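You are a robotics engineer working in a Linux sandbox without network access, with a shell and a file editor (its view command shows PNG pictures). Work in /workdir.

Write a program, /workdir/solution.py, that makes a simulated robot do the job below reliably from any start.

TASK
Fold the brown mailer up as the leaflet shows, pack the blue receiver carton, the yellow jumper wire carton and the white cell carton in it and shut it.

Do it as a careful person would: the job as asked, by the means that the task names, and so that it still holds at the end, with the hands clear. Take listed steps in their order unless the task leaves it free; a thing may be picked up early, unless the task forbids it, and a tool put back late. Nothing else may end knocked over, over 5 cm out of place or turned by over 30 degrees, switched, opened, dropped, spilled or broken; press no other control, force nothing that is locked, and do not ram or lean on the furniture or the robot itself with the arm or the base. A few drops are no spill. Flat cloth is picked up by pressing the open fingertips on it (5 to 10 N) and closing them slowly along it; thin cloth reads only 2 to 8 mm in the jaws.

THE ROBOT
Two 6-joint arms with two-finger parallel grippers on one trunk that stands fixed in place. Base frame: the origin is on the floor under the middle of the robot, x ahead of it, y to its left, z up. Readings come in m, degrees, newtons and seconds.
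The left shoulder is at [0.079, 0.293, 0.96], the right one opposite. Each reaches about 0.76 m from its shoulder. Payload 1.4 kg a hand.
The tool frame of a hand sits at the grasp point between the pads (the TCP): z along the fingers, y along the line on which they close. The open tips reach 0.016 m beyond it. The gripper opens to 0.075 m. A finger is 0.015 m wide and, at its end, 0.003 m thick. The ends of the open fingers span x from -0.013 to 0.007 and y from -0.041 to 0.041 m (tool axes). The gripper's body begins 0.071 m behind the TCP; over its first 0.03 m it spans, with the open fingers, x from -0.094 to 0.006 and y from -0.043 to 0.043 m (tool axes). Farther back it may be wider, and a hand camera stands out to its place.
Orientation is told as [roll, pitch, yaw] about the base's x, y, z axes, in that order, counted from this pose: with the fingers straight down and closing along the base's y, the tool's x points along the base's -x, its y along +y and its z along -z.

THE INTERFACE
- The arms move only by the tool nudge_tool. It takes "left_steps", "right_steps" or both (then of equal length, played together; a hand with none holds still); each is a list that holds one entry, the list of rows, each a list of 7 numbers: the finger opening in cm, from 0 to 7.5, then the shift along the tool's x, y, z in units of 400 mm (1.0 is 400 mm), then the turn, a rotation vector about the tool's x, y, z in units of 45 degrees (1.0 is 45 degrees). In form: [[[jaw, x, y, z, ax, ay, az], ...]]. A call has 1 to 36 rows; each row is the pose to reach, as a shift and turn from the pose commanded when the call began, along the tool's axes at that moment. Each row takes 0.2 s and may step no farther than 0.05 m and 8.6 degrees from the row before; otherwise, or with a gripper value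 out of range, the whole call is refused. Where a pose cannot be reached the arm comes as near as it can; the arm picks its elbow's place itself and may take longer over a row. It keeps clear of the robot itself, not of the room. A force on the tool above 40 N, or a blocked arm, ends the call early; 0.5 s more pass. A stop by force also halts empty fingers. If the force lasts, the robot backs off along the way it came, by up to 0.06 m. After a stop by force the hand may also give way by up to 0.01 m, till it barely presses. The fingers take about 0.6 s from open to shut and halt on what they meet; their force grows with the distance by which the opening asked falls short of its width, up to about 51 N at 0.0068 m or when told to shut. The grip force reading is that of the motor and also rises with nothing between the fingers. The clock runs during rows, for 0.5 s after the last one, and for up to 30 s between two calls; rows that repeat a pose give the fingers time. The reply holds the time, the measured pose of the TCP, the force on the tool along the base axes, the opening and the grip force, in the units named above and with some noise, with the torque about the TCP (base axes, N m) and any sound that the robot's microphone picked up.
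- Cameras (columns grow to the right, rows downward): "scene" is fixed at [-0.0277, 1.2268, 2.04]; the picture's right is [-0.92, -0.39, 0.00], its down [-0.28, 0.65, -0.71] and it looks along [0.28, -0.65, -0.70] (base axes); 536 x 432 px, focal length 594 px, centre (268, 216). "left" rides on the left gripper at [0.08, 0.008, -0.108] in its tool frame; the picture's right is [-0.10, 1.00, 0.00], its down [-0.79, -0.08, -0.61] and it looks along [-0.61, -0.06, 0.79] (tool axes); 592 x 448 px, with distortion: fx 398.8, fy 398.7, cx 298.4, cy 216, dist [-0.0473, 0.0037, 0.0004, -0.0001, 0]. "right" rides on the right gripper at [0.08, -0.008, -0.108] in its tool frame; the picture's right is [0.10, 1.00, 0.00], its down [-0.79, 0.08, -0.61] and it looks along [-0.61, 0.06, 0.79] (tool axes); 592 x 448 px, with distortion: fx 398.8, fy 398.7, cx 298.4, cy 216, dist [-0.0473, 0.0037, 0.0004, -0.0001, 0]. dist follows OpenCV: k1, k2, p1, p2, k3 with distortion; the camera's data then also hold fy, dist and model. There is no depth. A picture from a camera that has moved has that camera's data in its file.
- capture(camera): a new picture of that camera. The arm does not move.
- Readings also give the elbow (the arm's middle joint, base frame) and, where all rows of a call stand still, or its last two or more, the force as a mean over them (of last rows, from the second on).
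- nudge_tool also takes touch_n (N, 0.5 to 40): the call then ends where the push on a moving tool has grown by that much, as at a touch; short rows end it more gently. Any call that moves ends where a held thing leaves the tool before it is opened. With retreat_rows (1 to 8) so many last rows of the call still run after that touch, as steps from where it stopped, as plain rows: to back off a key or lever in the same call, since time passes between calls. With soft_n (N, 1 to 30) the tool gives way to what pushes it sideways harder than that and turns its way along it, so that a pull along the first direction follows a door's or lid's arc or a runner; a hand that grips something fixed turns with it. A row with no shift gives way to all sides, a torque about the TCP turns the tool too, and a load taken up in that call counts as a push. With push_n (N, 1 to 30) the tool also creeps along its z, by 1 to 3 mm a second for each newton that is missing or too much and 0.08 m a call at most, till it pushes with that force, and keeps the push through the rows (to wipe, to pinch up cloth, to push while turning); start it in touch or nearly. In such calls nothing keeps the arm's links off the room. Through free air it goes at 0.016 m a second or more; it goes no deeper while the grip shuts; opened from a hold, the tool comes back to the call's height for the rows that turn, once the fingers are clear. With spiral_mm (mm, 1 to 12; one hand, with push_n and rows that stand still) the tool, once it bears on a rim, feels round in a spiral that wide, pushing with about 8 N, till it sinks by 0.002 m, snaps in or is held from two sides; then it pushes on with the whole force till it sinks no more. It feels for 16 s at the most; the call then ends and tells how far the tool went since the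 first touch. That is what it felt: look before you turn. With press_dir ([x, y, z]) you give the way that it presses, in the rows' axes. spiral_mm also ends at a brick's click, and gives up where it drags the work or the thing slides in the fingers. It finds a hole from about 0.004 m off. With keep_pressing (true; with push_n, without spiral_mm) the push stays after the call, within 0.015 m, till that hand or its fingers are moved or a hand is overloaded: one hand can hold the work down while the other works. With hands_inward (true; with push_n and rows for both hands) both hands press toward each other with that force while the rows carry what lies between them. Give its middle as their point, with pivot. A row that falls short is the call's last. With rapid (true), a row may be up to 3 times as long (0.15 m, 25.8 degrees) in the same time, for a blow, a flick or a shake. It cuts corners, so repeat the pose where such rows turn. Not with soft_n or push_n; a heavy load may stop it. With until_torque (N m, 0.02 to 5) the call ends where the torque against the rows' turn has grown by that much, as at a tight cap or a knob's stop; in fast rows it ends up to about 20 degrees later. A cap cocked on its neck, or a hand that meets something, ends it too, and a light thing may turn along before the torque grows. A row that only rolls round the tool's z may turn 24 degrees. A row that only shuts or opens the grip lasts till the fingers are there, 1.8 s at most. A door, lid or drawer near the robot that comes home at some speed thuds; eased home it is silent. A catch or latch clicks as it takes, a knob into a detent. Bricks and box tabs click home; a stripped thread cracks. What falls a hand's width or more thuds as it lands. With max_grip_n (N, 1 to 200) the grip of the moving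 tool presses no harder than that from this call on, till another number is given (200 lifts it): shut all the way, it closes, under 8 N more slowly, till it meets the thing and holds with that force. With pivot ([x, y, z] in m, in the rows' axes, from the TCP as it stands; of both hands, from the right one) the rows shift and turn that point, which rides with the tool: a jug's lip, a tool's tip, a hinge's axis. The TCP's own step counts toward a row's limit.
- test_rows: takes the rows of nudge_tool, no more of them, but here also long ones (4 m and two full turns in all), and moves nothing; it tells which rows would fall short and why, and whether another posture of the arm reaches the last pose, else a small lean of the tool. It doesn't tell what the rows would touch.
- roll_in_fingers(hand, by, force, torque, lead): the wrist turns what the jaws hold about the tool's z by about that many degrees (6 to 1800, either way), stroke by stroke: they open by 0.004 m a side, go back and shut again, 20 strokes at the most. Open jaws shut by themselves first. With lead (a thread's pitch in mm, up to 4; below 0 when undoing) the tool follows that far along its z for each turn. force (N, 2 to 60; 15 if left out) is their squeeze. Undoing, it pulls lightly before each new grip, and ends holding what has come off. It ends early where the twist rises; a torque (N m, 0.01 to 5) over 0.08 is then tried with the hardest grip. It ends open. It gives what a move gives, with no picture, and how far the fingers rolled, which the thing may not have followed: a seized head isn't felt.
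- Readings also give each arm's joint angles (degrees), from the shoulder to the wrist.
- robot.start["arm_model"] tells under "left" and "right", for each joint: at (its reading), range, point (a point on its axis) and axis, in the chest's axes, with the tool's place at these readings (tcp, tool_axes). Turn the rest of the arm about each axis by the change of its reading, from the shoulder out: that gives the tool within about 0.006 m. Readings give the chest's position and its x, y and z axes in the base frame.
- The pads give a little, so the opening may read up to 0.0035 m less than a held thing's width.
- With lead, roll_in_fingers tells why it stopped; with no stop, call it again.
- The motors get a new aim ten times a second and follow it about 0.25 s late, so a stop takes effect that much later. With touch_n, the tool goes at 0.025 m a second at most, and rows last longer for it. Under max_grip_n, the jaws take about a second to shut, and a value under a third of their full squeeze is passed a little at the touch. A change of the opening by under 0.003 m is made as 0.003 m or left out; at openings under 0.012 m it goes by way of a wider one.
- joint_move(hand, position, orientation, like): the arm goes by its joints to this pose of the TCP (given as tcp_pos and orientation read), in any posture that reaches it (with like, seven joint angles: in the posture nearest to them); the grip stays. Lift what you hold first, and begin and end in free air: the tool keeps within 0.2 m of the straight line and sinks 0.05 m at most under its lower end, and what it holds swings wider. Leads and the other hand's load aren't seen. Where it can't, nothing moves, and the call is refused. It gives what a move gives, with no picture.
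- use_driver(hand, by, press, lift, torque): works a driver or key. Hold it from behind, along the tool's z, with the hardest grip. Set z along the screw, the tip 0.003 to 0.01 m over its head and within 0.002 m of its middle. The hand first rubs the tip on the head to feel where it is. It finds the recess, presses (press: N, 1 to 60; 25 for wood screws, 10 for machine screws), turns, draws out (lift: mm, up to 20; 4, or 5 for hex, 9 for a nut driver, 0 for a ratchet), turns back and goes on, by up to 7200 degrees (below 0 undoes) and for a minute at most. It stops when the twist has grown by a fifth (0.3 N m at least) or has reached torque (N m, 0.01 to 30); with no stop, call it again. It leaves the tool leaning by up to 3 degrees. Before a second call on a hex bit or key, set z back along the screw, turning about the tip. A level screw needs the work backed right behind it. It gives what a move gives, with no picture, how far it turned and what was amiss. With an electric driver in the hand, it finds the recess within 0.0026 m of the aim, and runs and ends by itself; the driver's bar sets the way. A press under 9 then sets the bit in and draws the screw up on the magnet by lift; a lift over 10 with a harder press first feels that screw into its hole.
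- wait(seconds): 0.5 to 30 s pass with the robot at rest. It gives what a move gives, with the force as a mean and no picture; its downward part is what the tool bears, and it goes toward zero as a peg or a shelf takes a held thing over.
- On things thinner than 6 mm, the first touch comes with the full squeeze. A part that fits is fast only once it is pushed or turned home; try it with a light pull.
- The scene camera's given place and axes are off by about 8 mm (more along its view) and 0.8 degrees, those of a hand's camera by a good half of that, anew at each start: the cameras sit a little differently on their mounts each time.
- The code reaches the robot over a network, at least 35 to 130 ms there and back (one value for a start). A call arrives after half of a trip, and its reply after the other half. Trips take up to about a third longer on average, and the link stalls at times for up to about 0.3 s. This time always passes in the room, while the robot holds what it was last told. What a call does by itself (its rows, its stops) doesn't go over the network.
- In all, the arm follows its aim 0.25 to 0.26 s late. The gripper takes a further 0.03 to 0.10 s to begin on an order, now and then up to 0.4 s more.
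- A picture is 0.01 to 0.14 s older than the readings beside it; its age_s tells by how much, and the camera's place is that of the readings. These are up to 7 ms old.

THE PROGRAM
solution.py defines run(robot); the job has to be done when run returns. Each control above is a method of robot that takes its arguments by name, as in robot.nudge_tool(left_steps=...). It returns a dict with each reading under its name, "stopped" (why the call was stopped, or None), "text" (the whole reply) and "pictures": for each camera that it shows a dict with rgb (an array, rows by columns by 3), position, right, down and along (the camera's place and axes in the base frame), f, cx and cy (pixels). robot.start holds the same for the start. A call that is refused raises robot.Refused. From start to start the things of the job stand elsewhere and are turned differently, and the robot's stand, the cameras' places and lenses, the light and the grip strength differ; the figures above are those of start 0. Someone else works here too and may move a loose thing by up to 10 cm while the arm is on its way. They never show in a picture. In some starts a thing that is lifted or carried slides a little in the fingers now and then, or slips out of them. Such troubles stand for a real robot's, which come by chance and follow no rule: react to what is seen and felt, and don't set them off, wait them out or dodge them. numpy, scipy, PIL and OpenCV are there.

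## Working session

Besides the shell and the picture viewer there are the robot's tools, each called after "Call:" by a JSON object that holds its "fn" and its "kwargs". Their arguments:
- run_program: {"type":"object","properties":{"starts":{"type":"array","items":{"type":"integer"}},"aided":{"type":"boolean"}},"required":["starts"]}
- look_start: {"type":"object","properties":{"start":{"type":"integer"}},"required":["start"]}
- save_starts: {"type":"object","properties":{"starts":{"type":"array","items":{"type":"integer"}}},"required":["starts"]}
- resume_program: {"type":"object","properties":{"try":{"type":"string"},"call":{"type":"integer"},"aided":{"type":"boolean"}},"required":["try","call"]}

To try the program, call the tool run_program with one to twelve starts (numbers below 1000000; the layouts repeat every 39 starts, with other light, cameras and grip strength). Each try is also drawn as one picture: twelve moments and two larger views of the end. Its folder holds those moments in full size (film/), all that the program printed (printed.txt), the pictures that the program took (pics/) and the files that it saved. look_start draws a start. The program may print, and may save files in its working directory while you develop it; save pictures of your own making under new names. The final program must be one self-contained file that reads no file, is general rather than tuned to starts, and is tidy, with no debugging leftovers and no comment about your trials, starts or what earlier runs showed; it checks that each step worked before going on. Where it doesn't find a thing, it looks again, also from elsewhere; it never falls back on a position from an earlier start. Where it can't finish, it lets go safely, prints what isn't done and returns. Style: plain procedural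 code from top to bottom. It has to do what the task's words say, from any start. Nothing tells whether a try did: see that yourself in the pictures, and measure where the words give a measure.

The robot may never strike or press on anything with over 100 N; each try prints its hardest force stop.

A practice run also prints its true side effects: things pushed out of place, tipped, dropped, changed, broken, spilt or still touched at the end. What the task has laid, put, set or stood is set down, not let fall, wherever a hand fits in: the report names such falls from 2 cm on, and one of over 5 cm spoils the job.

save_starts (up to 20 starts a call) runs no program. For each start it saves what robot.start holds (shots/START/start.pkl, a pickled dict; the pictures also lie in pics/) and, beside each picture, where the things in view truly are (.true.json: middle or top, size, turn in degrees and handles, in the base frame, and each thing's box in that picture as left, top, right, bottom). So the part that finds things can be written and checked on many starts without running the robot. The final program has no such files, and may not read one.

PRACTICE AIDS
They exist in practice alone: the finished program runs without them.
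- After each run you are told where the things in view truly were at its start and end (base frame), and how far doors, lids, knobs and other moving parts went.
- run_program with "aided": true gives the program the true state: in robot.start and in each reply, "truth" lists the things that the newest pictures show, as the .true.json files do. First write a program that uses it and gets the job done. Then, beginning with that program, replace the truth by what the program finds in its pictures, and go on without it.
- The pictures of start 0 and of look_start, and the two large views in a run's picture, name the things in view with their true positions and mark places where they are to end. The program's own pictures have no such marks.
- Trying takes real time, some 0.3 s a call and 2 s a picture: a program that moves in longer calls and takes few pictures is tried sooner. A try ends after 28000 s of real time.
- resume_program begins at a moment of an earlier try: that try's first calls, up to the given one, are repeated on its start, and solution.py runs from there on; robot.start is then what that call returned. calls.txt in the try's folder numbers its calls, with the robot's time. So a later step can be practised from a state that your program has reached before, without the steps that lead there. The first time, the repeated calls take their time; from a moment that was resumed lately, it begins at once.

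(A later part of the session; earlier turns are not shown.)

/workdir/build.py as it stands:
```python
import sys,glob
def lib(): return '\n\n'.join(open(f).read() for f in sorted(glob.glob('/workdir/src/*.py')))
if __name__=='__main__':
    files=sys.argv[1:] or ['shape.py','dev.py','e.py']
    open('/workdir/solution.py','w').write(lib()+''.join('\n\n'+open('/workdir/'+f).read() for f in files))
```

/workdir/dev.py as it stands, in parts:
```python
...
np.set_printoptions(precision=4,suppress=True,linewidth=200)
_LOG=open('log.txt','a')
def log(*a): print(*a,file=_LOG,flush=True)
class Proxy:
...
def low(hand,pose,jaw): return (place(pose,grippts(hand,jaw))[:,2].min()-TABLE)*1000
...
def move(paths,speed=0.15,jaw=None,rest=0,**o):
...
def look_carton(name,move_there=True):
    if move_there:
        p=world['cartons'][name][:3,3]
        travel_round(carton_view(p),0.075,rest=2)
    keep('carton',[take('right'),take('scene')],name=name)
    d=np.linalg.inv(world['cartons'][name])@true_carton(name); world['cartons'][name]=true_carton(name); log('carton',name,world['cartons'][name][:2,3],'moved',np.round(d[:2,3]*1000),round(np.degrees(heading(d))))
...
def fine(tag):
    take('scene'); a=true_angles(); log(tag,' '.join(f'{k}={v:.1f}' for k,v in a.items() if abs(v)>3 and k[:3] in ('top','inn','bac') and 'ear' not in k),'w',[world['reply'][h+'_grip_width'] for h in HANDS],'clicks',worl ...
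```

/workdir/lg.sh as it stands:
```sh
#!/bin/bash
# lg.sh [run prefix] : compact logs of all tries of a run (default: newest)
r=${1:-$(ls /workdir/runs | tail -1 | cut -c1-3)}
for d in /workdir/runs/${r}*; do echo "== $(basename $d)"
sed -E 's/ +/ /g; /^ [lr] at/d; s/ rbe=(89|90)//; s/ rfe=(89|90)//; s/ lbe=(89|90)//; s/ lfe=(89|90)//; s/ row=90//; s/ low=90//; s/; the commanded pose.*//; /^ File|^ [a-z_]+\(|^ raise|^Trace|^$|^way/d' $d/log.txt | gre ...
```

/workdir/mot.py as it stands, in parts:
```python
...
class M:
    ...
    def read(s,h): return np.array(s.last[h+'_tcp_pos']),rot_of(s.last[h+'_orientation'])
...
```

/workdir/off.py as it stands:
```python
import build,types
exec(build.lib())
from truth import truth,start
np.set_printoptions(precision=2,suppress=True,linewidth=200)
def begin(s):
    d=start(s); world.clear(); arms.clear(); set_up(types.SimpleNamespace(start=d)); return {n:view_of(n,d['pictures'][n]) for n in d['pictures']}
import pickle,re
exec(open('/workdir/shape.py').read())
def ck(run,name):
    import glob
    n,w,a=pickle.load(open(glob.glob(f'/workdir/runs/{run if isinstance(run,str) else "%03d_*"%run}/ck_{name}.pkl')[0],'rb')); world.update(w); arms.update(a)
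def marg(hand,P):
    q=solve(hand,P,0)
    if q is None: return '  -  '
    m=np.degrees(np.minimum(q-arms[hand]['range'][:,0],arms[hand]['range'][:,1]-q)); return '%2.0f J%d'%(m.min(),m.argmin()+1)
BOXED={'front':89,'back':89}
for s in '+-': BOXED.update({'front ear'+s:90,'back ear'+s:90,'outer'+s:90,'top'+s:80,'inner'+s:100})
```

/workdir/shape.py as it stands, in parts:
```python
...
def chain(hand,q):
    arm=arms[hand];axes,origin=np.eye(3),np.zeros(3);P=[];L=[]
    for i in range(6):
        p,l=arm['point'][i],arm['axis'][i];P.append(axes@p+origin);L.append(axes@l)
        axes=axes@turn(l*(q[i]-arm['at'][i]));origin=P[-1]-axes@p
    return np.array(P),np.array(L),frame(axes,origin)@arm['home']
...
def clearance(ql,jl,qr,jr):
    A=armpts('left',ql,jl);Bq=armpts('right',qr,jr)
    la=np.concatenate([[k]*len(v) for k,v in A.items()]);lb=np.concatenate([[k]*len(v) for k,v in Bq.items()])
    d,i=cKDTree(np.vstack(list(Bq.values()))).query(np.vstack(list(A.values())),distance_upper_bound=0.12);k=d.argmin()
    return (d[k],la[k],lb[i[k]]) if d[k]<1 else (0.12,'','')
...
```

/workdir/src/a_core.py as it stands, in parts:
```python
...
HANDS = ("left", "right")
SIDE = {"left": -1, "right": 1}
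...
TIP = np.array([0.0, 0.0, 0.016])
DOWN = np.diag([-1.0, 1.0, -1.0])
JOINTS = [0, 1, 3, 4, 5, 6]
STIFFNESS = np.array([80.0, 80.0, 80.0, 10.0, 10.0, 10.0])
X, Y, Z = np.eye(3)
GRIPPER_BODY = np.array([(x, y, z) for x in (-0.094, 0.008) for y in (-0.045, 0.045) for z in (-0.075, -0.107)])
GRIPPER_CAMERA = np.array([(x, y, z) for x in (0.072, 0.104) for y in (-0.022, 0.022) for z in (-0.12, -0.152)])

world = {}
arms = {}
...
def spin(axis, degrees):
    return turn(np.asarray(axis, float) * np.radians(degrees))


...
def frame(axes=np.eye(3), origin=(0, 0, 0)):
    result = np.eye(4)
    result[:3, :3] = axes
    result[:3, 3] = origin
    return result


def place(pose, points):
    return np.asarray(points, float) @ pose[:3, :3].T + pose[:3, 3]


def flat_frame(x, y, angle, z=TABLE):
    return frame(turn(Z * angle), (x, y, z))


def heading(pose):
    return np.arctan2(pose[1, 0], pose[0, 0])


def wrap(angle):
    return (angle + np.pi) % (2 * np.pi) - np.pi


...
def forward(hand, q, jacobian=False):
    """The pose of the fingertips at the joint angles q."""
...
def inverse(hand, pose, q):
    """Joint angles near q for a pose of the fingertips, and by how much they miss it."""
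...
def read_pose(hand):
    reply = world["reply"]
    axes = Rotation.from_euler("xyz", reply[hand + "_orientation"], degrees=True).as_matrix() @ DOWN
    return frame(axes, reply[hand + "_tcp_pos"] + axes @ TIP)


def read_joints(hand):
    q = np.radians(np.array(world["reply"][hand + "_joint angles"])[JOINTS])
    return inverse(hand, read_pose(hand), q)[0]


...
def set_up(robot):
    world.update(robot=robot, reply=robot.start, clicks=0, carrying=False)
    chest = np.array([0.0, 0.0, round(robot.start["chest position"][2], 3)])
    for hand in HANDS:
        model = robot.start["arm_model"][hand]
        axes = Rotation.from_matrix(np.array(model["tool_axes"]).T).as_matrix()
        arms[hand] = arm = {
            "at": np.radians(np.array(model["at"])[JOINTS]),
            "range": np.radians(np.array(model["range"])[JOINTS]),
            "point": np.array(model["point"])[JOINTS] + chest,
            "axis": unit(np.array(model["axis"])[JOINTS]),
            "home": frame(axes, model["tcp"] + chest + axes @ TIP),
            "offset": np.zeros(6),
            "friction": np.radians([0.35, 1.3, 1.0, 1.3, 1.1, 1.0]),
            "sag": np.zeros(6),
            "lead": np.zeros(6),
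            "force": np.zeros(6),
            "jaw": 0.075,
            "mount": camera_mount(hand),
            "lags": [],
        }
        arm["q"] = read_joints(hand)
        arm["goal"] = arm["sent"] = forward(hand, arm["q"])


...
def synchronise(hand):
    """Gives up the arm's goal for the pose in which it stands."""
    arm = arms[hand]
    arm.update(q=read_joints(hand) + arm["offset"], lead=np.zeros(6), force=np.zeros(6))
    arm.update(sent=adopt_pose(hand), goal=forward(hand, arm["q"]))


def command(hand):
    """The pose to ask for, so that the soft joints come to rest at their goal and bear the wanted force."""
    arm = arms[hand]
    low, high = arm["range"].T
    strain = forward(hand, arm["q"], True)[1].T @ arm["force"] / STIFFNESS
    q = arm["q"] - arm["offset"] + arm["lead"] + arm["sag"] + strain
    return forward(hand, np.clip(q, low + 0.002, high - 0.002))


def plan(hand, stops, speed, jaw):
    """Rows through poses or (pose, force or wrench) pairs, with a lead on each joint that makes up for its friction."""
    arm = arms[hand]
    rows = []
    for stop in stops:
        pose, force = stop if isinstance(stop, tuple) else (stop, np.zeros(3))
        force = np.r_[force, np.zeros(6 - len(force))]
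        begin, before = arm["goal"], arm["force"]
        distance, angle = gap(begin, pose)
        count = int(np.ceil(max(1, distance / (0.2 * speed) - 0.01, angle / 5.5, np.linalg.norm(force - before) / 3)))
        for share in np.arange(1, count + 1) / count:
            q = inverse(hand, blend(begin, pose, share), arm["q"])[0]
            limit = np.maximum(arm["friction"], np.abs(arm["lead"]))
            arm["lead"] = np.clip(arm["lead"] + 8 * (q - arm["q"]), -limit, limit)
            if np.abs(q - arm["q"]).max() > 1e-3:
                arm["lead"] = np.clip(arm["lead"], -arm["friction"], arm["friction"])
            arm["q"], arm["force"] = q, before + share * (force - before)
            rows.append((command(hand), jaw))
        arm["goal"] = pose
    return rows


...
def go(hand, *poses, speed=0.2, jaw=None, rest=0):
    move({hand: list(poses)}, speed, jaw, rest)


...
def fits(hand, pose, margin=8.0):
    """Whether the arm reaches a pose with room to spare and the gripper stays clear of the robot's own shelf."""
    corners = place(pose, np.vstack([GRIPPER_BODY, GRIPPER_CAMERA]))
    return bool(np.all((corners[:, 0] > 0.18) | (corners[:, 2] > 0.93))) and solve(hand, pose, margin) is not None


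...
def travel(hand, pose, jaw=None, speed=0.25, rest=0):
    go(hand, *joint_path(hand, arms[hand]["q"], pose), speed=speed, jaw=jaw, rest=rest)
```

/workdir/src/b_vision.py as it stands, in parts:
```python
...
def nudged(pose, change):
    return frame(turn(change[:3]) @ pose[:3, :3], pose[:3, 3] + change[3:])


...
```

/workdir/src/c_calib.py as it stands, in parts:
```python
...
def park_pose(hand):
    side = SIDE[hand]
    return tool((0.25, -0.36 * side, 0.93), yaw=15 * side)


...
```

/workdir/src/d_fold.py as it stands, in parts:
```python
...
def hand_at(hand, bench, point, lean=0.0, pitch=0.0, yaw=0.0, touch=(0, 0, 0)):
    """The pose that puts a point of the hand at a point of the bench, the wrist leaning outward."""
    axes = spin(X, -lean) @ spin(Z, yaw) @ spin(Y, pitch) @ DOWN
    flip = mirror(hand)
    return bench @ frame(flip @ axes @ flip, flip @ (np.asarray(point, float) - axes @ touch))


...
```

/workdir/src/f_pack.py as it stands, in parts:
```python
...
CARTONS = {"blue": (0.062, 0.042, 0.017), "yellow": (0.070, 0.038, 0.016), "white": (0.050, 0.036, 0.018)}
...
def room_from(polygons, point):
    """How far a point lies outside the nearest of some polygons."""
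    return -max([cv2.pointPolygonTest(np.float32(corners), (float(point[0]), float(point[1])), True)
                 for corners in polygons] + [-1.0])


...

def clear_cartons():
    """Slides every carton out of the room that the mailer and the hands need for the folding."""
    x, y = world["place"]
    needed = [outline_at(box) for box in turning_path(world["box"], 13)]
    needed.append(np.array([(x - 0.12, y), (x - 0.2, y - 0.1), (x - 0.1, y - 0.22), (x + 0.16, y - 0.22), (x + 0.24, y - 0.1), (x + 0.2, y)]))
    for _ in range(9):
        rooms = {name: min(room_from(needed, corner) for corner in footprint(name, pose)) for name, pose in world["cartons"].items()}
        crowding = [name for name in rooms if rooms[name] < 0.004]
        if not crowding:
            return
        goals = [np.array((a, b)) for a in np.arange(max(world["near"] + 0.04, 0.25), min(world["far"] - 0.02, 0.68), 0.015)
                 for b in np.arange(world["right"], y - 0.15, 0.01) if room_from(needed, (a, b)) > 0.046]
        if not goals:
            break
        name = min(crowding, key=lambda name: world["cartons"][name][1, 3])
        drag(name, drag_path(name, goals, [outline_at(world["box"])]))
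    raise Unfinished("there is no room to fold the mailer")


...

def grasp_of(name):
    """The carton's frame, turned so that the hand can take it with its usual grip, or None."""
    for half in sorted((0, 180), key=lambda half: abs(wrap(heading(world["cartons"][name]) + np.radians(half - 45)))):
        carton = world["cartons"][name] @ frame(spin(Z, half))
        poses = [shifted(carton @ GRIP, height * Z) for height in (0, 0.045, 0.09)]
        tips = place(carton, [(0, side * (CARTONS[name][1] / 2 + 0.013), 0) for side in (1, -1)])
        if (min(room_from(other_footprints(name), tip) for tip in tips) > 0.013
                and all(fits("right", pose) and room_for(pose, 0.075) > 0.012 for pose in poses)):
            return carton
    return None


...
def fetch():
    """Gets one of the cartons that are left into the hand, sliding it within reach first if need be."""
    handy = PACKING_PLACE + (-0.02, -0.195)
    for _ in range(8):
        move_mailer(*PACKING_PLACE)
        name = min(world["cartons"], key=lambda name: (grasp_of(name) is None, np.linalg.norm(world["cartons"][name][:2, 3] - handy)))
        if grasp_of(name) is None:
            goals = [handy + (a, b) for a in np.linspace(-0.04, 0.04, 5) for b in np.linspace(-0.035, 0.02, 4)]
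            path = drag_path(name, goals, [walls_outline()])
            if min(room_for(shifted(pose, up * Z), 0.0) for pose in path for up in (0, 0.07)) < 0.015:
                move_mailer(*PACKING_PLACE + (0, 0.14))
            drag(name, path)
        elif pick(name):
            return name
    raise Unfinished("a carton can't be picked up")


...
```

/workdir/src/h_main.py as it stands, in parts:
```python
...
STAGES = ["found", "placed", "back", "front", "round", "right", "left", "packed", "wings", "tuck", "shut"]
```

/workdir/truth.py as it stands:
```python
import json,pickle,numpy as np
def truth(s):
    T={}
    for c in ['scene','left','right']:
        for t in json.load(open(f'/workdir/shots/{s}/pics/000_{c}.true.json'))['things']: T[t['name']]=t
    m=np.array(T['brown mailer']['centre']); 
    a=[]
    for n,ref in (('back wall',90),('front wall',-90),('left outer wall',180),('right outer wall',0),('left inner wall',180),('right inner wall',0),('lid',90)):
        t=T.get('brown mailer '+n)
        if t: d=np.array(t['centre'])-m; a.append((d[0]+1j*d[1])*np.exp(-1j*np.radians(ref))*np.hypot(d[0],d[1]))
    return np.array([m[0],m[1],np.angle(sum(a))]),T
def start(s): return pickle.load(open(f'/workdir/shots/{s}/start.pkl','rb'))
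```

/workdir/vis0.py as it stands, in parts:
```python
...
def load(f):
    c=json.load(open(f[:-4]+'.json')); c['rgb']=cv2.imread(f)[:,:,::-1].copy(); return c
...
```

Call:
{"fn": "resume_program", "kwargs": {"try": "078_start1", "call": 187, "aided": true}}

```text
start 1: the program ran to its end; ended at 535 s after 57 calls; force stops 0; side effects: spares box front is still touched; picture: runs/079_start1/film.png
truly, at the start (base frame, m): brown mailer middle [0.479, 0.162, 0.741], turned -154.0 degrees; blue receiver carton middle [0.353, -0.124, 0.748], turned -116.0 degrees; brown mailer inside top [0.481, 0.158, 0.743], turned -154.0 degrees; yellow jumper wire carton middle [0.319, -0.046, 0.748], turned -89.0 degrees; white cell carton middle [0.675, -0.135, 0.749], turned 18.0 degrees; brown mailer right lid wing middle [0.46, -0.036, 0.741], turned to 0.0 degrees (shut 90.0, open 0.0); brown mailer right front ear middle [0.342, 0.189, 0.741], turned to -0.0 degrees (shut 90.0, open 0.0); brown mailer right back ear middle [0.415, 0.038, 0.741], turned to 0.0 degrees (shut 90.0, open 0.0); brown mailer right wall top middle [0.337, 0.093, 0.741], turned to 0.0 degrees (shut 90.0, open 0.0); brown mailer right inner wall middle [0.306, 0.079, 0.741], turned to 0.0 degrees (shut 90.0, open 0.0); brown mailer right outer wall middle [0.368, 0.108, 0.741], turned to -0.0 degrees (shut 90.0, open 0.0); brown mailer front wall middle [0.442, 0.238, 0.741], turned to 0.0 degrees (shut 90.0, open 0.0); brown mailer lid middle [0.552, 0.009, 0.741], turned to -0.0 degrees (shut 90.0, open 0.0); brown mailer tuck flap middle [0.587, -0.064, 0.741], turned to -0.0 degrees (shut 90.0, open 0.0); brown mailer back wall middle [0.516, 0.084, 0.741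], turned to -0.0 degrees (shut 90.0, open 0.0); brown mailer left front ear middle [0.543, 0.286, 0.741], turned to -0.0 degrees (shut 90.0, open 0.0)
truly, at the end (base frame, m): brown mailer middle [0.437, 0.146, 0.742], turned -91.0 degrees; blue receiver carton middle [0.354, -0.139, 0.748], turned -117.0 degrees; brown mailer inside top [0.441, 0.146, 0.743], turned -91.0 degrees; yellow jumper wire carton middle [0.494, -0.139, 0.748], turned -87.0 degrees; white cell carton middle [0.675, -0.135, 0.749], turned 18.0 degrees; brown mailer left front ear middle [0.385, 0.259, 0.772], turned to -1.0 degrees (shut 90.0, open 0.0); brown mailer front wall middle [0.382, 0.148, 0.773], turned to 89.3 degrees (shut 90.0, open 0.0); brown mailer left outer wall middle [0.44, 0.269, 0.742], turned to 0.2 degrees (shut 90.0, open 0.0); brown mailer left wall top middle [0.44, 0.304, 0.742], turned to 0.2 degrees (shut 90.0, open 0.0); brown mailer left back ear middle [0.507, 0.256, 0.769], turned to -10.6 degrees (shut 90.0, open 0.0); brown mailer left inner wall middle [0.441, 0.338, 0.742], turned to -0.0 degrees (shut 90.0, open 0.0); brown mailer back wall middle [0.501, 0.145, 0.772], turned to 71.2 degrees (shut 90.0, open 0.0); brown mailer left lid wing middle [0.53, 0.247, 0.851], turned to 0.0 degrees (shut 90.0, open 0.0); brown mailer lid middle [0.528, 0.144, 0.851], turned to -0.2 degrees (shut 90.0, open 0.0); brown mailer right front ear middle [0.379, 0.037, 0.772], turned to -1.0 degrees (shut 90.0, open 0.0); brown mailer right outer wall middle [0.434, 0.024, 0.742], turned to 0.0 degrees (shut 90.0, open 0.0)
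truly, parts that move: brown mailer right lid wing turns from 90 (shut) to 0 (open) degrees: 0 at the start, 0 to 0.2 on the way, 0.1 at the end; brown mailer right front ear turns from 90 (shut) to 0 (open) degrees: -0 at the start, -7.1 to 0.1 on the way, -1 at the end; brown mailer right back ear turns from 90 (shut) to 0 (open) degrees: 0 at the start, -27.9 to 63.4 on the way, 20.6 at the end; brown mailer right wall top turns from 90 (shut) to 0 (open) degrees: 0 at the start, -0.1 to 0 on the way, -0 at the end; brown mailer right inner wall turns from 90 (shut) to 0 (open) degrees: 0 at the start, 0 to 0.1 on the way, 0 at the end; brown mailer right outer wall turns from 90 (shut) to 0 (open) degrees: -0 at the start, -0 to 0.7 on the way, 0 at the end; brown mailer front wall turns from 90 (shut) to 0 (open) degrees: 0 at the start, -0.1 to 138.3 on the way, 89.3 at the end; brown mailer lid turns from 90 (shut) to 0 (open) degrees: -0 at the start, -2.3 to 9.8 on the way, -0.2 at the end
```

```bash
cd /workdir && ./lg.sh
```

```text
== 079_start1
look r () bw=74 fw=89 lbe=-11 lfe=-1 rbe=-11 rfe=-1 | [0.439, 0.146, 0.742] -91.0 t0 moved [ 0. -2.] -0.1
back=74 back ear+=3 wing+=0 front ear+=-1 f=1.5 lag=-2.0 [ 60. -131. 6.] [ 63. -125. 14.]
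back=74 back ear+=3 wing+=0 front ear+=-1 f=1.3 lag=5.1 [ 55. -133. 6.] [ 52. -125. 15.]
back=74 back ear+=4 wing+=0 front ear+=-1 f=1.8 lag=13.8 [ 52. -134. 9.] [ 42. -123. 16.]
back=74 back ear+=4 wing+=0 front ear+=-1 f=3.2 lag=13.3 [ 51. -133. 8.] [ 42. -123. 16.]
back=74 back ear+=4 wing+=0 front ear+=-1 f=4.6 lag=12.6 [ 51. -133. 9.] [ 42. -123. 16.]
back=74 back ear+=4 wing+=0 front ear+=-1 f=5.9 lag=11.8 [ 50. -132. 8.] [ 42. -123. 16.]
back=74 back ear+=63 wing+=0 front ear+=-1 f=6.0 lag=-19.2 [ 17. -107. 11.] [ 34. -118. 17.]
back=74 back ear+=29 wing+=0 front ear+=-1 f=3.8 lag=-18.7 [ 5. -101. 13.] [ 27. -111. 18.]
back=74 back ear+=29 wing+=0 front ear+=-1 f=1.2 lag=-3.5 [ 13. -101. 13.] [ 22. -102. 18.]
back=74 back ear+=29 wing+=0 front ear+=-1 f=0.7 lag=-0.1 [ 13. -92. 13.] [ 19. -92. 18.]
back=74 back ear+=29 wing+=0 front ear+=-1 f=0.7 lag=0.4 [ 14. -83. 15.] [ 19. -84. 18.]
back=74 back ear+=29 wing+=0 front ear+=-1 f=0.7 lag=2.7 [ 17. -77. 13.] [ 21. -76. 20.]
back=74 back ear+=29 wing+=0 front ear+=-1 f=1.3 lag=1.6 [ 23. -70. 16.] [ 25. -69. 21.]
back=73 back ear+=23 wing+=0 front ear+=-1 f=1.5 lag=-21.4 [ 49. -51. 37.] [ 30. -62. 22.]
back=72 back ear+=16 wing+=0 front ear+=-1 f=0.0 lag=-15.1 [ 50. -50. 30.] [ 37. -56. 23.]
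flap bw=72 fw=89 lfe=-1 rbe=16 rfe=-1 | [0.436, 0.146, 0.741] -92.0 t0
look r () bw=71 fw=89 lbe=-11 lfe=-1 rbe=21 rfe=-1 | [0.437, 0.146, 0.742] -91.0 t0 moved [-1. -2.] -0.2
```

```bash
cd /workdir; cat > o1.py <<'E'
from off import *
for r in ('078_start1','078_start8','057_start2'):
    ck(r,'found')
    for h in HANDS: print(r,h,np.degrees(arms[h]['friction']),np.degrees(arms[h]['sag']),np.degrees(arms[h]['offset']),len(arms[h]['lags']))
E
python3 o1.py
```

```text
078_start1 left [0.3  1.52 0.71 0.88 0.91 0.95] [ 0.06 -0.14 -0.16 -0.    0.03  0.02] [-2.47 -0.37  0.76  2.9  -2.05 -1.92] 6
078_start1 right [0.3  2.03 2.57 1.92 1.07 0.97] [-0.05  0.73 -1.57  0.62 -0.03  0.03] [ 0.96 -0.05 -0.41  1.06  0.48  2.5 ] 2
078_start8 left [0.4  1.28 1.   1.16 0.99 0.85] [-0.   -0.14 -0.11 -0.03 -0.01 -0.01] [ 0.34 -0.66  0.49 -0.35  1.8   2.58] 6
078_start8 right [0.26 1.41 1.1  1.23 0.89 1.05] [-0.03  0.11 -0.17 -0.06  0.01  0.03] [-0.99 -0.81  1.71 -0.17 -0.27  1.72] 6
057_start2 left [0.22 1.53 1.09 1.48 1.16 0.91] [ 0.01 -0.16 -0.3   0.15 -0.04 -0.06] [-0.95 -1.35  2.21  0.67  0.49  1.3 ] 6
057_start2 right [0.25 1.35 0.25 1.37 0.91 0.99] [-0.06  0.17 -1.09  0.26  0.04  0.08] [ 0.48  0.56 -0.62  1.19  0.03  0.4 ] 5
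```

```bash
cd /workdir && cat > e.py <<'E'
@guarded
def run(robot):
    set_up(Proxy(robot)); rng=np.random.default_rng(1); D=[]
    for hand in HANDS: synchronise(hand)
    move({hand: [park_pose(hand)] for hand in HANDS}, 0.2, 0.075, 2)
    for hand in HANDS:
        for k in range(16):
            while True:
                P=hand_at(hand,flat_frame(0.43,-0.2*SIDE[hand]*0.5,0),(rng.uniform(-0.1,0.1),rng.uniform(-0.05,0.15),rng.uniform(0.1,0.16)),rng.uniform(0,60),rng.uniform(-45,0),rng.uniform(-60,20))
                if fits(hand,P) and low(hand,P,0.075)>50: break
            for j in range(3):
                a=arms[hand]; q0=read_joints(hand)
                if j==0: travel(hand,P,rest=2)
                else:
                    P=nudged(P,np.r_[rng.normal(0,0.08,3),rng.normal(0,0.012,3)])
                    if not fits(hand,P,4): break
                    go(hand,P,speed=0.06,rest=1)
                D.append((hand,j,a['q'].copy(),a['lead'].copy(),inverse(hand,a['sent'],a['q'])[0],read_joints(hand),q0,chain(hand,a['q'])))
        travel(hand,park_pose(hand))
    pickle.dump(D,open('lags.pkl','wb'))
E
python3 build.py
```

```text
(no output)
```

Call:
{"fn": "run_program", "kwargs": {"starts": [1,8], "aided": true}}

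```text
start 1: the program ran to its end; ended at 203 s after 101 calls; force stops 0; side effects: none; picture: runs/080_start1/film.png
truly, at the start (base frame, m): brown mailer middle [0.479, 0.162, 0.741], turned -154.0 degrees; blue receiver carton middle [0.353, -0.124, 0.748], turned -116.0 degrees; brown mailer inside top [0.481, 0.158, 0.743], turned -154.0 degrees; yellow jumper wire carton middle [0.319, -0.046, 0.748], turned -89.0 degrees; white cell carton middle [0.675, -0.135, 0.749], turned 18.0 degrees; brown mailer right lid wing middle [0.46, -0.036, 0.741], turned to 0.0 degrees (shut 90.0, open 0.0); brown mailer right front ear middle [0.342, 0.189, 0.741], turned to -0.0 degrees (shut 90.0, open 0.0); brown mailer right back ear middle [0.415, 0.038, 0.741], turned to 0.0 degrees (shut 90.0, open 0.0); brown mailer right wall top middle [0.337, 0.093, 0.741], turned to 0.0 degrees (shut 90.0, open 0.0); brown mailer right inner wall middle [0.306, 0.079, 0.741], turned to 0.0 degrees (shut 90.0, open 0.0); brown mailer right outer wall middle [0.368, 0.108, 0.741], turned to -0.0 degrees (shut 90.0, open 0.0); brown mailer front wall middle [0.442, 0.238, 0.741], turned to 0.0 degrees (shut 90.0, open 0.0); brown mailer lid middle [0.552, 0.009, 0.741], turned to -0.0 degrees (shut 90.0, open 0.0); brown mailer tuck flap middle [0.587, -0.064, 0.741], turned to -0.0 degrees (shut 90.0, open 0.0); brown mailer back wall middle [0.516, 0.084, 0.741], turned to -0.0 degrees (shut 90.0, open 0.0); brown mailer left front ear middle [0.543, 0.286, 0.741], turned to -0.0 degrees (shut 90.0, open 0.0)
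truly, at the end (base frame, m): brown mailer middle [0.479, 0.162, 0.741], turned -154.0 degrees; blue receiver carton middle [0.353, -0.124, 0.748], turned -116.0 degrees; brown mailer inside top [0.481, 0.158, 0.743], turned -154.0 degrees; yellow jumper wire carton middle [0.319, -0.046, 0.748], turned -89.0 degrees; white cell carton middle [0.675, -0.135, 0.749], turned 18.0 degrees; brown mailer right front ear middle [0.342, 0.189, 0.741], turned to -0.0 degrees (shut 90.0, open 0.0); brown mailer front wall middle [0.442, 0.238, 0.741], turned to 0.0 degrees (shut 90.0, open 0.0); steel parts dish middle [0.13, -0.62, 0.781], turned 180.0 degrees; brown mailer right outer wall middle [0.368, 0.108, 0.741], turned to -0.0 degrees (shut 90.0, open 0.0); brown mailer right wall top middle [0.337, 0.093, 0.741], turned to 0.0 degrees (shut 90.0, open 0.0); brown mailer right inner wall middle [0.306, 0.079, 0.741], turned to 0.0 degrees (shut 90.0, open 0.0); brown mailer left front ear middle [0.543, 0.286, 0.741], turned to -0.0 degrees (shut 90.0, open 0.0); top left desk drawer middle [0.001, -0.406, 0.618], slid to 0.0 (shut 0.0, open 0.33); brown mailer right back ear middle [0.415, 0.038, 0.741], turned to 0.0 degrees (shut 90.0, open 0.0); brown mailer left outer wall middle [0.589, 0.215, 0.741], turned to -0.0 degrees (shut 90.0, open 0.0); brown mailer back wall middle [0.516, 0.084, 0.741], turned to -0.0 degrees (shut 90.0, open 0.0)
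truly, parts that move: brown mailer right lid wing turns from 90 (shut) to 0 (open) degrees: 0 at the start, 0 to 0 on the way, 0 at the end; brown mailer right front ear turns from 90 (shut) to 0 (open) degrees: -0 at the start, -0 to -0 on the way, -0 at the end; brown mailer right back ear turns from 90 (shut) to 0 (open) degrees: 0 at the start, 0 to 0 on the way, 0 at the end; brown mailer right wall top turns from 90 (shut) to 0 (open) degrees: 0 at the start, 0 to 0 on the way, 0 at the end; brown mailer right inner wall turns from 90 (shut) to 0 (open) degrees: 0 at the start, 0 to 0 on the way, 0 at the end; brown mailer right outer wall turns from 90 (shut) to 0 (open) degrees: -0 at the start, -0 to -0 on the way, -0 at the end; brown mailer front wall turns from 90 (shut) to 0 (open) degrees: 0 at the start, 0 to 0 on the way, 0 at the end; brown mailer lid turns from 90 (shut) to 0 (open) degrees: -0 at the start, -0 to -0 on the way, -0 at the end

start 8: the program ran to its end; ended at 212 s after 101 calls; force stops 0; side effects: none; picture: runs/080_start8/film.png
truly, at the start (base frame, m): brown mailer middle [0.325, 0.103, 0.741], turned -52.0 degrees; blue receiver carton middle [0.2, -0.078, 0.748], turned 163.0 degrees; brown mailer inside top [0.328, 0.106, 0.743], turned -52.0 degrees; yellow jumper wire carton middle [0.316, -0.124, 0.748], turned -95.0 degrees; white cell carton middle [0.55, -0.083, 0.749], turned -110.0 degrees; brown mailer back wall middle [0.392, 0.156, 0.741], turned to -0.0 degrees (shut 90.0, open 0.0); brown mailer left outer wall middle [0.249, 0.2, 0.741], turned to -0.0 degrees (shut 90.0, open 0.0); brown mailer front wall middle [0.258, 0.051, 0.741], turned to 0.0 degrees (shut 90.0, open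 0.0); brown mailer left back ear middle [0.322, 0.243, 0.741], turned to 0.0 degrees (shut 90.0, open 0.0); brown mailer left front ear middle [0.19, 0.139, 0.741], turned to -0.0 degrees (shut 90.0, open 0.0); brown mailer left wall top middle [0.227, 0.227, 0.741], turned to 0.0 degrees (shut 90.0, open 0.0); brown mailer right outer wall middle [0.4, 0.007, 0.741], turned to -0.0 degrees (shut 90.0, open 0.0); brown mailer left inner wall middle [0.206, 0.254, 0.741], turned to 0.0 degrees (shut 90.0, open 0.0); brown mailer right back ear middle [0.459, 0.068, 0.741], turned to 0.0 degrees (shut 90.0, open 0.0); brown mailer right front ear middle [0.327, -0.036, 0.741], turned to -0.0 degrees (shut 90.0, open 0.0); brown mailer lid middle [0.458, 0.208, 0.741], turned to -0.0 degrees (shut 90.0, open 0.0)
truly, at the end (base frame, m): brown mailer middle [0.325, 0.103, 0.741], turned -52.0 degrees; blue receiver carton middle [0.2, -0.078, 0.748], turned 163.0 degrees; brown mailer inside top [0.328, 0.106, 0.743], turned -52.0 degrees; yellow jumper wire carton middle [0.316, -0.124, 0.748], turned -95.0 degrees; white cell carton middle [0.55, -0.083, 0.749], turned -110.0 degrees; brown mailer left inner wall middle [0.206, 0.254, 0.741], turned to 0.0 degrees (shut 90.0, open 0.0); brown mailer left wall top middle [0.227, 0.227, 0.741], turned to 0.0 degrees (shut 90.0, open 0.0); brown mailer left back ear middle [0.322, 0.243, 0.741], turned to 0.0 degrees (shut 90.0, open 0.0); brown mailer left outer wall middle [0.249, 0.2, 0.741], turned to -0.0 degrees (shut 90.0, open 0.0); brown mailer left lid wing middle [0.395, 0.289, 0.741], turned to 0.0 degrees (shut 90.0, open 0.0); brown mailer left front ear middle [0.19, 0.139, 0.741], turned to -0.0 degrees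 (shut 90.0, open 0.0); brown mailer back wall middle [0.392, 0.156, 0.741], turned to -0.0 degrees (shut 90.0, open 0.0); brown mailer lid middle [0.458, 0.208, 0.741], turned to -0.0 degrees (shut 90.0, open 0.0); brown mailer tuck flap middle [0.521, 0.257, 0.741], turned to -0.0 degrees (shut 90.0, open 0.0); brown mailer front wall middle [0.258, 0.051, 0.741], turned to 0.0 degrees (shut 90.0, open 0.0); brown mailer right front ear middle [0.327, -0.036, 0.741], turned to -0.0 degrees (shut 90.0, open 0.0)
truly, parts that move: brown mailer back wall turns from 90 (shut) to 0 (open) degrees: -0 at the start, -0 to -0 on the way, -0 at the end; brown mailer left outer wall turns from 90 (shut) to 0 (open) degrees: -0 at the start, -0 to -0 on the way, -0 at the end; brown mailer front wall turns from 90 (shut) to 0 (open) degrees: 0 at the start, 0 to 0 on the way, 0 at the end; brown mailer left back ear turns from 90 (shut) to 0 (open) degrees: 0 at the start, 0 to 0 on the way, 0 at the end; brown mailer left front ear turns from 90 (shut) to 0 (open) degrees: -0 at the start, -0 to -0 on the way, -0 at the end; brown mailer left wall top turns from 90 (shut) to 0 (open) degrees: 0 at the start, 0 to 0 on the way, 0 at the end; brown mailer right outer wall turns from 90 (shut) to 0 (open) degrees: -0 at the start, -0 to -0 on the way, -0 at the end; brown mailer left inner wall turns from 90 (shut) to 0 (open) degrees: 0 at the start, 0 to 0 on the way, 0 at the end
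```

```bash
cd /workdir && ./lg.sh; cat > o1.py <<'E'
import pickle,numpy as np,glob
np.set_printoptions(precision=2,suppress=True,linewidth=200)
for f in sorted(glob.glob('runs/080*/lags.pkl')):
    D=pickle.load(open(f,'rb'))
    for hand in ('left','right'):
        d=[x for x in D if x[0]==hand]; print(f,hand,len(d))
        lag=np.degrees([x[4]-x[5] for x in d]); mv=np.degrees([x[5]-x[6] for x in d]); lead=np.degrees([x[3] for x in d]); J=np.array([x[1] for x in d])
        tau=[]
        for x in d:
            P,L,T=x[7]; m=[((P[1]+P[2])/2,1.0,1),((P[2]+P[3])/2,1.0,2),(P[4],0.4,3),((T@[-0.04,0,-0.13,1])[:3],0.7,5)]
            tau.append([sum(np.cross(c-P[i],[0,0,-9.8*w])@L[i] for c,w,k in m if k>=i) for i in range(6)])
        tau=np.array(tau)
        for i in range(6):
            out=[]
            for sel in (J==0,J>0):
                ok=sel&(np.abs(mv[:,i])>0.5)&(np.sign(lead[:,i])==np.sign(mv[:,i])); s=np.sign(mv[ok,i])
                A=np.c_[s,np.ones(ok.sum())]; c=np.linalg.lstsq(A,lag[ok,i],rcond=None)[0]; r=lag[ok,i]-A@c
                t=tau[ok,i]-tau[ok,i].mean(); A2=np.c_[A,t,s*(abs(tau[ok,i])-abs(tau[ok,i]).mean())]; c2=np.linalg.lstsq(A2,lag[ok,i],rcond=None)[0]; r2=lag[ok,i]-A2@c2
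                out.append(f'n{ok.sum()} {c} sd {r.std():.2f} | {c2[2:]} sd {r2.std():.2f}')
            print(' J',i+1,'tau %.1f'%tau[:,i].mean(),' || '.join(out))
E
python3 o1.py
```

```text
== 080_start1
== 080_start8
runs/080_start1/lags.pkl left 48
 J 1 tau 0.0 n14 [0.39 0.09] sd 0.21 | [0. 0.] sd 0.21 || n22 [ 0.45 -0.  ] sd 0.13 | [0. 0.] sd 0.13
 J 2 tau 6.4 n15 [ 1.37 -0.08] sd 0.25 | [-0.06  0.26] sd 0.18 || n24 [ 1.46 -0.26] sd 0.18 | [-0.02  0.1 ] sd 0.15
 J 3 tau 3.9 n15 [ 1.08 -0.26] sd 0.28 | [ 0.31 -0.37] sd 0.25 || n26 [ 1.12 -0.17] sd 0.22 | [-0.02  0.22] sd 0.19
 J 4 tau 0.5 n15 [ 1.13 -0.04] sd 0.27 | [-0.73  0.09] sd 0.22 || n30 [ 1.28 -0.  ] sd 0.36 | [-0.23  0.48] sd 0.34
 J 5 tau 0.1 n16 [ 0.94 -0.05] sd 0.20 | [-0.73  1.63] sd 0.16 || n29 [ 0.97 -0.06] sd 0.15 | [ 0.36 -0.16] sd 0.14
 J 6 tau -0.0 n16 [ 1.05 -0.02] sd 0.25 | [ 0.09 18.14] sd 0.22 || n30 [1.02 0.04] sd 0.30 | [-6.4  -5.87] sd 0.30
runs/080_start1/lags.pkl right 48
 J 1 tau 0.0 n15 [ 0.51 -0.02] sd 0.14 | [0. 0.] sd 0.14 || n24 [0.44 0.02] sd 0.13 | [0. 0.] sd 0.13
 J 2 tau 6.5 n16 [ 1.49 -0.13] sd 0.26 | [0.02 0.18] sd 0.19 || n30 [ 1.61 -0.21] sd 0.28 | [0.08 0.19] sd 0.14
 J 3 tau 4.1 n15 [ 1.05 -0.12] sd 0.26 | [ 0.4  -0.18] sd 0.25 || n29 [ 1.12 -0.26] sd 0.35 | [-0.18  0.43] sd 0.30
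 J 4 tau 0.6 n16 [ 1.2  -0.01] sd 0.24 | [0.85 0.65] sd 0.18 || n31 [1.31 0.04] sd 0.38 | [-0.06  0.46] sd 0.37
 J 5 tau 0.1 n16 [ 1.07 -0.01] sd 0.18 | [-1.44  0.73] sd 0.17 || n32 [ 1.24 -0.09] sd 0.18 | [0.01 0.25] sd 0.18
 J 6 tau -0.0 n16 [0.93 0.01] sd 0.15 | [-0.47 -0.53] sd 0.15 || n30 [0.97 0.02] sd 0.18 | [-10.99  -3.02] sd 0.17
runs/080_start8/lags.pkl left 48
 J 1 tau 0.0 n14 [0.41 0.1 ] sd 0.16 | [0. 0.] sd 0.16 || n21 [0.47 0.04] sd 0.08 | [0. 0.] sd 0.08
 J 2 tau 6.4 n15 [ 1.46 -0.1 ] sd 0.20 | [-0.13  0.16] sd 0.14 || n24 [ 1.47 -0.32] sd 0.20 | [-0.07  0.14] sd 0.13
 J 3 tau 3.9 n15 [ 1.09 -0.27] sd 0.24 | [ 0.65 -0.21] sd 0.13 || n27 [ 0.98 -0.07] sd 0.20 | [0.07 0.  ] sd 0.20
 J 4 tau 0.5 n15 [1.17 0.05] sd 0.40 | [-1.11  0.54] sd 0.27 || n31 [ 1.2  -0.09] sd 0.35 | [-0.21  0.05] sd 0.35
 J 5 tau 0.1 n16 [ 1.15 -0.06] sd 0.15 | [-0.78  0.45] sd 0.14 || n27 [ 1.21 -0.01] sd 0.14 | [0.08 0.09] sd 0.14
 J 6 tau -0.0 n16 [ 1.02 -0.04] sd 0.24 | [10.74 18.3 ] sd 0.20 || n29 [1.06 0.11] sd 0.21 | [-8.9   1.76] sd 0.20
runs/080_start8/lags.pkl right 48
 J 1 tau 0.0 n15 [ 0.43 -0.06] sd 0.12 | [0. 0.] sd 0.12 || n26 [ 0.4  -0.01] sd 0.11 | [0. 0.] sd 0.11
 J 2 tau 6.5 n16 [ 1.45 -0.07] sd 0.26 | [-0.04  0.16] sd 0.19 || n31 [ 1.45 -0.21] sd 0.22 | [-0.02  0.14] sd 0.14
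 J 3 tau 4.1 n15 [ 1.02 -0.1 ] sd 0.22 | [0.01 0.03] sd 0.22 || n29 [ 1.17 -0.18] sd 0.20 | [0.2  0.04] sd 0.19
 J 4 tau 0.6 n16 [ 1.37 -0.03] sd 0.19 | [-0.19  0.36] sd 0.18 || n30 [1.47 0.02] sd 0.28 | [0.06 0.05] sd 0.28
 J 5 tau 0.1 n16 [ 0.96 -0.1 ] sd 0.14 | [-0.75 -0.35] sd 0.12 || n31 [ 0.97 -0.12] sd 0.23 | [0.03 0.39] sd 0.23
 J 6 tau -0.0 n16 [ 1.06 -0.07] sd 0.15 | [ 3.78 -2.88] sd 0.15 || n31 [ 1.06 -0.06] sd 0.19 | [-2.23  2.76] sd 0.19
```

```bash
cd /workdir && python3 - <<'E'
p='src/a_core.py'; s=open(p).read()
s=s.replace('''STIFFNESS = np.array([80.0, 80.0, 80.0, 10.0, 10.0, 10.0])
''','''STIFFNESS = np.array([80.0, 80.0, 80.0, 10.0, 10.0, 10.0])
FRICTION = np.radians([0.44, 1.47, 1.08, 1.28, 1.07, 1.02])
SAG = np.radians([0.0, -0.18, -0.18, 0.0, 0.0, 0.0])
''')
s=s.replace('''            "friction": np.radians([0.35, 1.3, 1.0, 1.3, 1.1, 1.0]),
            "sag": np.zeros(6),
''','').replace('''            "lags": [],
''','')
s=s.replace('''            limit = np.maximum(arm["friction"], np.abs(arm["lead"]))''','''            limit = np.maximum(FRICTION, np.abs(arm["lead"]))''')
s=s.replace('arm["friction"]','FRICTION').replace('arm["sag"]','SAG')
open(p,'w').write(s)
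E
cat build.py; cat > dry.py <<'E'
# kinematic dry run: margins of commanded poses per stage/function
from off import *
import inspect,sys
exec(open('dev.py').read().replace("_LOG=open('log.txt','a')","_LOG=open('/dev/null','a')"))
move=_move
REC={}
class Fake:
    Refused=RuntimeError; n=0; truth={}
    def wait(s,**k): pass
def setreply():
    r=world['reply']=dict(world['reply'])
    for h in HANDS:
        q=arms[h]['q']-arms[h]['offset']; P=forward(h,q); r[h+'_tcp_pos']=place(P,-TIP); r[h+'_orientation']=Rotation.from_matrix(P[:3,:3]@DOWN).as_euler('xyz',degrees=True)
        a=np.zeros(7); a[JOINTS]=np.degrees(q); r[h+'_joint angles']=a; r[h+'_grip_width']=max(arms[h]['jaw'],0.0025)
    r['stopped']=None; r['text']=''
CQ={}
def play(aims,**o):
    names=[f.function for f in inspect.stack()][1:]
    names=[n for n in names if n not in('send','move','go','travel','swing','steer','settle','pinch','<module>','dry','<listcomp>','travel_round')][::-1]
    key='/'.join(names[:1]+names[1:][-2:]).replace('stage_','')
    R=REC.setdefault(key,{'J':(99,''),'x':(9,''),'A':(9,''),'z':(99,'')})
    n=min(36,len(next(iter(aims.values()))))
    for k in range(n):
        for h,rows in aims.items():
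            pose,jaw=rows[k]; q,miss=inverse(h,pose,CQ.get(h,arms[h]['q'])); CQ[h]=q; arms[h]['sent'],arms[h]['jaw']=pose,jaw
            m=np.degrees(np.minimum(q-arms[h]['range'][:,0],arms[h]['range'][:,1]-q)); R['J']=min(R['J'],(round(m.min()),h[0]+'J%d'%(m.argmin()+1)))
            P=place(pose,np.vstack([GRIPPER_BODY,GRIPPER_CAMERA])); 
            d=np.hypot(np.maximum(P[:,0]-0.16,0),np.maximum(P[:,2]-0.91,0))+np.minimum(np.maximum(P[:,0]-0.16,P[:,2]-0.91),0); R['x']=min(R['x'],(round(d.min(),3),h[0]))
        if k%3==0 or k==n-1:
            c=clearance(*[v for h in HANDS for v in (CQ.get(h,arms[h]['q']),arms[h]['jaw'])]); R['A']=min(R['A'],(round(c[0],3),c[1]+'/'+c[2]))
    if 'latch' in names: world['clicks']+=1
    setreply(); return ''
def adopt_pose(h): return forward(h,read_joints(h))
def mark(*a): pass
def fine(*a): pass
def checkpoint(*a): pass
def keep(*a,**k): pass
def cartons(): pass
def take(n): pass
def look(*a,**k): pass
def look_carton(*a,**k): pass
def look_flat(): pass
def dry(stages_,x=0.43,lim=(10,0.045,0.04),prep=None):
    begin(2); world['robot']=Fake(); REC.clear(); CQ.clear()
    world.update(box=flat_frame(x,0.13,0),place=np.array([x,0.13]),angles={},rolled=[],near=0.2,far=0.7,right=-0.15)
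    world['cartons']={n:flat_frame(a,-0.14,0.3) for n,a in zip(CARTONS,(0.36,0.45,0.54))}
    for h in HANDS: travel(h,park_pose(h))
    if prep: prep()
    REC.clear()
    for s in stages_: globals()['stage_'+s]()
    for k,R in REC.items():
        t=[f"{a}={R[a][0]} {R[a][1]}" for a,l in zip('JxA',lim) if R[a][0]<l]
        if t: print(k,' | '.join(t))
_pinch=pinch
def pinch(h,p,f=200):
    _pinch(h,p,f)
    return 0.0025 if inspect.stack()[1].function!='pick' else CARTONS[inspect.stack()[1].frame.f_locals['name']][1]
if __name__=='__main__': dry(STAGES[2:],float(sys.argv[1]))
E
time python3 dry.py 0.43
```

```text
import sys,glob
def lib(): return '\n\n'.join(open(f).read() for f in sorted(glob.glob('/workdir/src/*.py')))
if __name__=='__main__':
    files=sys.argv[1:] or ['shape.py','dev.py','e.py']
    open('/workdir/solution.py','w').write(lib()+''.join('\n\n'+open('/workdir/'+f).read() for f in files))Traceback (most recent call last):
  File "/workdir/dry.py", line 58, in <module>
    if __name__=='__main__': dry(STAGES[2:],float(sys.argv[1]))
                             ~~~^^^^^^^^^^^^^^^^^^^^^^^^^^^^^^^
  File "/workdir/dry.py", line 47, in dry
    for h in HANDS: travel(h,park_pose(h))
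                    ~~~~~~^^^^^^^^^^^^^^^^
  File "<string>", line 368, in travel
  File "<string>", line 292, in go
  File "<string>", line 288, in move
  File "<string>", line 199, in send
  File "<string>", line 190, in play
AttributeError: 'Fake' object has no attribute 'nudge_tool'

real	0m0.905s
user	0m0.825s
sys	0m0.119s
```

```bash
cd /workdir && sed -i "s/^from off import \*/exec(open('off.py').read())/" dry.py && time python3 dry.py 0.43
```

```text
<string>:52: RuntimeWarning: invalid value encountered in divide
numpy/linalg/_linalg.py:2431: RuntimeWarning: invalid value encountered in det
  r = _umath_linalg.det(a, signature=signature)
Traceback (most recent call last):
  File "/workdir/dry.py", line 58, in <module>
    if __name__=='__main__': dry(STAGES[2:],float(sys.argv[1]))
                             ~~~^^^^^^^^^^^^^^^^^^^^^^^^^^^^^^^
  File "/workdir/dry.py", line 50, in dry
    for s in stages_: globals()['stage_'+s]()
                      ~~~~~~~~~~~~~~~~~~~~~^^
  File "<string>", line 1543, in stage_packed
  File "<string>", line 1366, in pack
  File "<string>", line 1355, in fetch
  File "<string>", line 1242, in drag
  File "<string>", line 292, in go
  File "<string>", line 288, in move
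  File "<string>", line 198, in send
  File "<string>", line 272, in within_steps
  File "<string>", line 272, in <genexpr>
  File "<string>", line 86, in gap
  File "<string>", line 47, in turn_of
  File "scipy/spatial/transform/_rotation.pyx", line 1159, in scipy.spatial.transform._rotation.Rotation.from_matrix
numpy.linalg.LinAlgError: SVD did not converge

real	0m14.002s
user	0m14.103s
sys	0m0.076s
```

```bash
cd /workdir && python3 - <<'E'
p='src/f_pack.py'; s=open(p).read()
s=s.replace('''def grasp_of(name):
    """The carton's frame, turned so that the hand can take it with its usual grip, or None."""
    for half in sorted((0, 180), key=lambda half: abs(wrap(heading(world["cartons"][name]) + np.radians(half - 45)))):
        carton = world["cartons"][name] @ frame(spin(Z, half))
''','''def grasp_of(name, place_at=None):
    """The carton's frame, where it lies or at another place, turned to suit the hand's usual grip; or None."""
    lying = world["cartons"][name]
    lying = lying if place_at is None else flat_frame(*place_at, heading(lying))
    for half in sorted((0, 180), key=lambda half: abs(wrap(heading(lying) + np.radians(half - 45)))):
        carton = lying @ frame(spin(Z, half))
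''')
s=s.replace('''            goals = [handy + (a, b) for a in np.linspace(-0.04, 0.04, 5) for b in np.linspace(-0.035, 0.02, 4)]
''','''            goals = [goal for goal in free_places() if goal[0] < 0.5 and goal[1] < -0.09 and grasp_of(name, goal) is not None]
            if not goals:
                break
''')
s=s.replace('''        goals = [np.array((a, b)) for a in np.arange(max(world["near"] + 0.04, 0.25), min(world["far"] - 0.02, 0.68), 0.015)
                 for b in np.arange(world["right"], y - 0.15, 0.01) if room_from(needed, (a, b)) > 0.046]
''','''        goals = [goal for goal in free_places() if room_from(needed, goal) > 0.046]
''')
s=s.replace('''def clear_cartons():''','''def free_places():
    """Places on the right of the table to which a carton may be slid."""
    return [np.array((x, y)) for x in np.arange(max(world["near"] + 0.04, 0.25), min(world["far"] - 0.02, 0.68), 0.015)
            for y in np.arange(world["right"], -0.02, 0.015)]


def clear_cartons():''')
open(p,'w').write(s)
E
time python3 dry.py 0.43; python3 dry.py 0.40 | head -12
```

```text
Traceback (most recent call last):
  File "/workdir/dry.py", line 58, in <module>
    if __name__=='__main__': dry(STAGES[2:],float(sys.argv[1]))
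                             ~~~^^^^^^^^^^^^^^^^^^^^^^^^^^^^^^^
  File "/workdir/dry.py", line 50, in dry
    for s in stages_: globals()['stage_'+s]()
                      ~~~~~~~~~~~~~~~~~~~~~^^
  File "<string>", line 1552, in stage_packed
  File "<string>", line 1375, in pack
  File "<string>", line 1367, in fetch
Unfinished: a carton can't be picked up

real	0m13.157s
user	0m13.221s
sys	0m0.120s
Traceback (most recent call last):
  File "/workdir/dry.py", line 58, in <module>
    if __name__=='__main__': dry(STAGES[2:],float(sys.argv[1]))
                             ~~~^^^^^^^^^^^^^^^^^^^^^^^^^^^^^^^
  File "/workdir/dry.py", line 50, in dry
    for s in stages_: globals()['stage_'+s]()
                      ~~~~~~~~~~~~~~~~~~~~~^^
  File "<string>", line 1552, in stage_packed
  File "<string>", line 1375, in pack
  File "<string>", line 1367, in fetch
Unfinished: a carton can't be picked up
```

```bash
cd /workdir && cat > o1.py <<'E'
from off import *
ck(76,'middle'); world['box']=flat_frame(0.42,0.07,-np.pi/2)
H=range(-90,90,15)
print('headings',list(H))
for y in (-0.09,-0.12,-0.15,-0.18):
    row=[]
    for x in (0.28,0.32,0.36,0.40,0.44,0.48,0.52,0.56):
        s=''
        for h in H:
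            world['cartons']={'blue':flat_frame(x,y,np.radians(h))}
            s+='#' if grasp_of('blue') is not None else '.'
        row.append(s)
    print(y,*row)
E
python3 o1.py
```

```text
headings [-90, -75, -60, -45, -30, -15, 0, 15, 30, 45, 60, 75]
-0.09 ####.......# ####.....### ###..#..#### .##......### ............ ............ ............ #........###
-0.12 ###........# ####.....### ############ ###.######## #.......#### ###.......## ##.......... #......#####
-0.15 ###........# ####.....### ############ ############ ############ ##...####### ##...####### #....#######
-0.18 ###........# ####.....### ############ ############ ##.######### ##.######### ##.######### #...########
```

```bash
cd /workdir && cat > o1.py <<'E'
__name__='x'; exec(open('dry.py').read())
def log(*a): print(*a)
try: dry(['packed'],0.43,prep=lambda:world.update(box=flat_frame(0.41,0.13,-np.pi/2),angles=BOXED,rolled=['left','right']))
except Exception as e: print(e)
E
python3 o1.py | tail -22
```

```text
front 0.0025
picked blue 0.042
way [0.     0.0257]
picked yellow 0.038
way [0.01   0.0357]
way [0.     0.02   0.     0.0281]
picked white 0.036
way [0.     0.0328]
way [0.0111 0.0328]
packed/fetch/pick x=0.027 r
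packed/pack/set_down x=0.043 r
```

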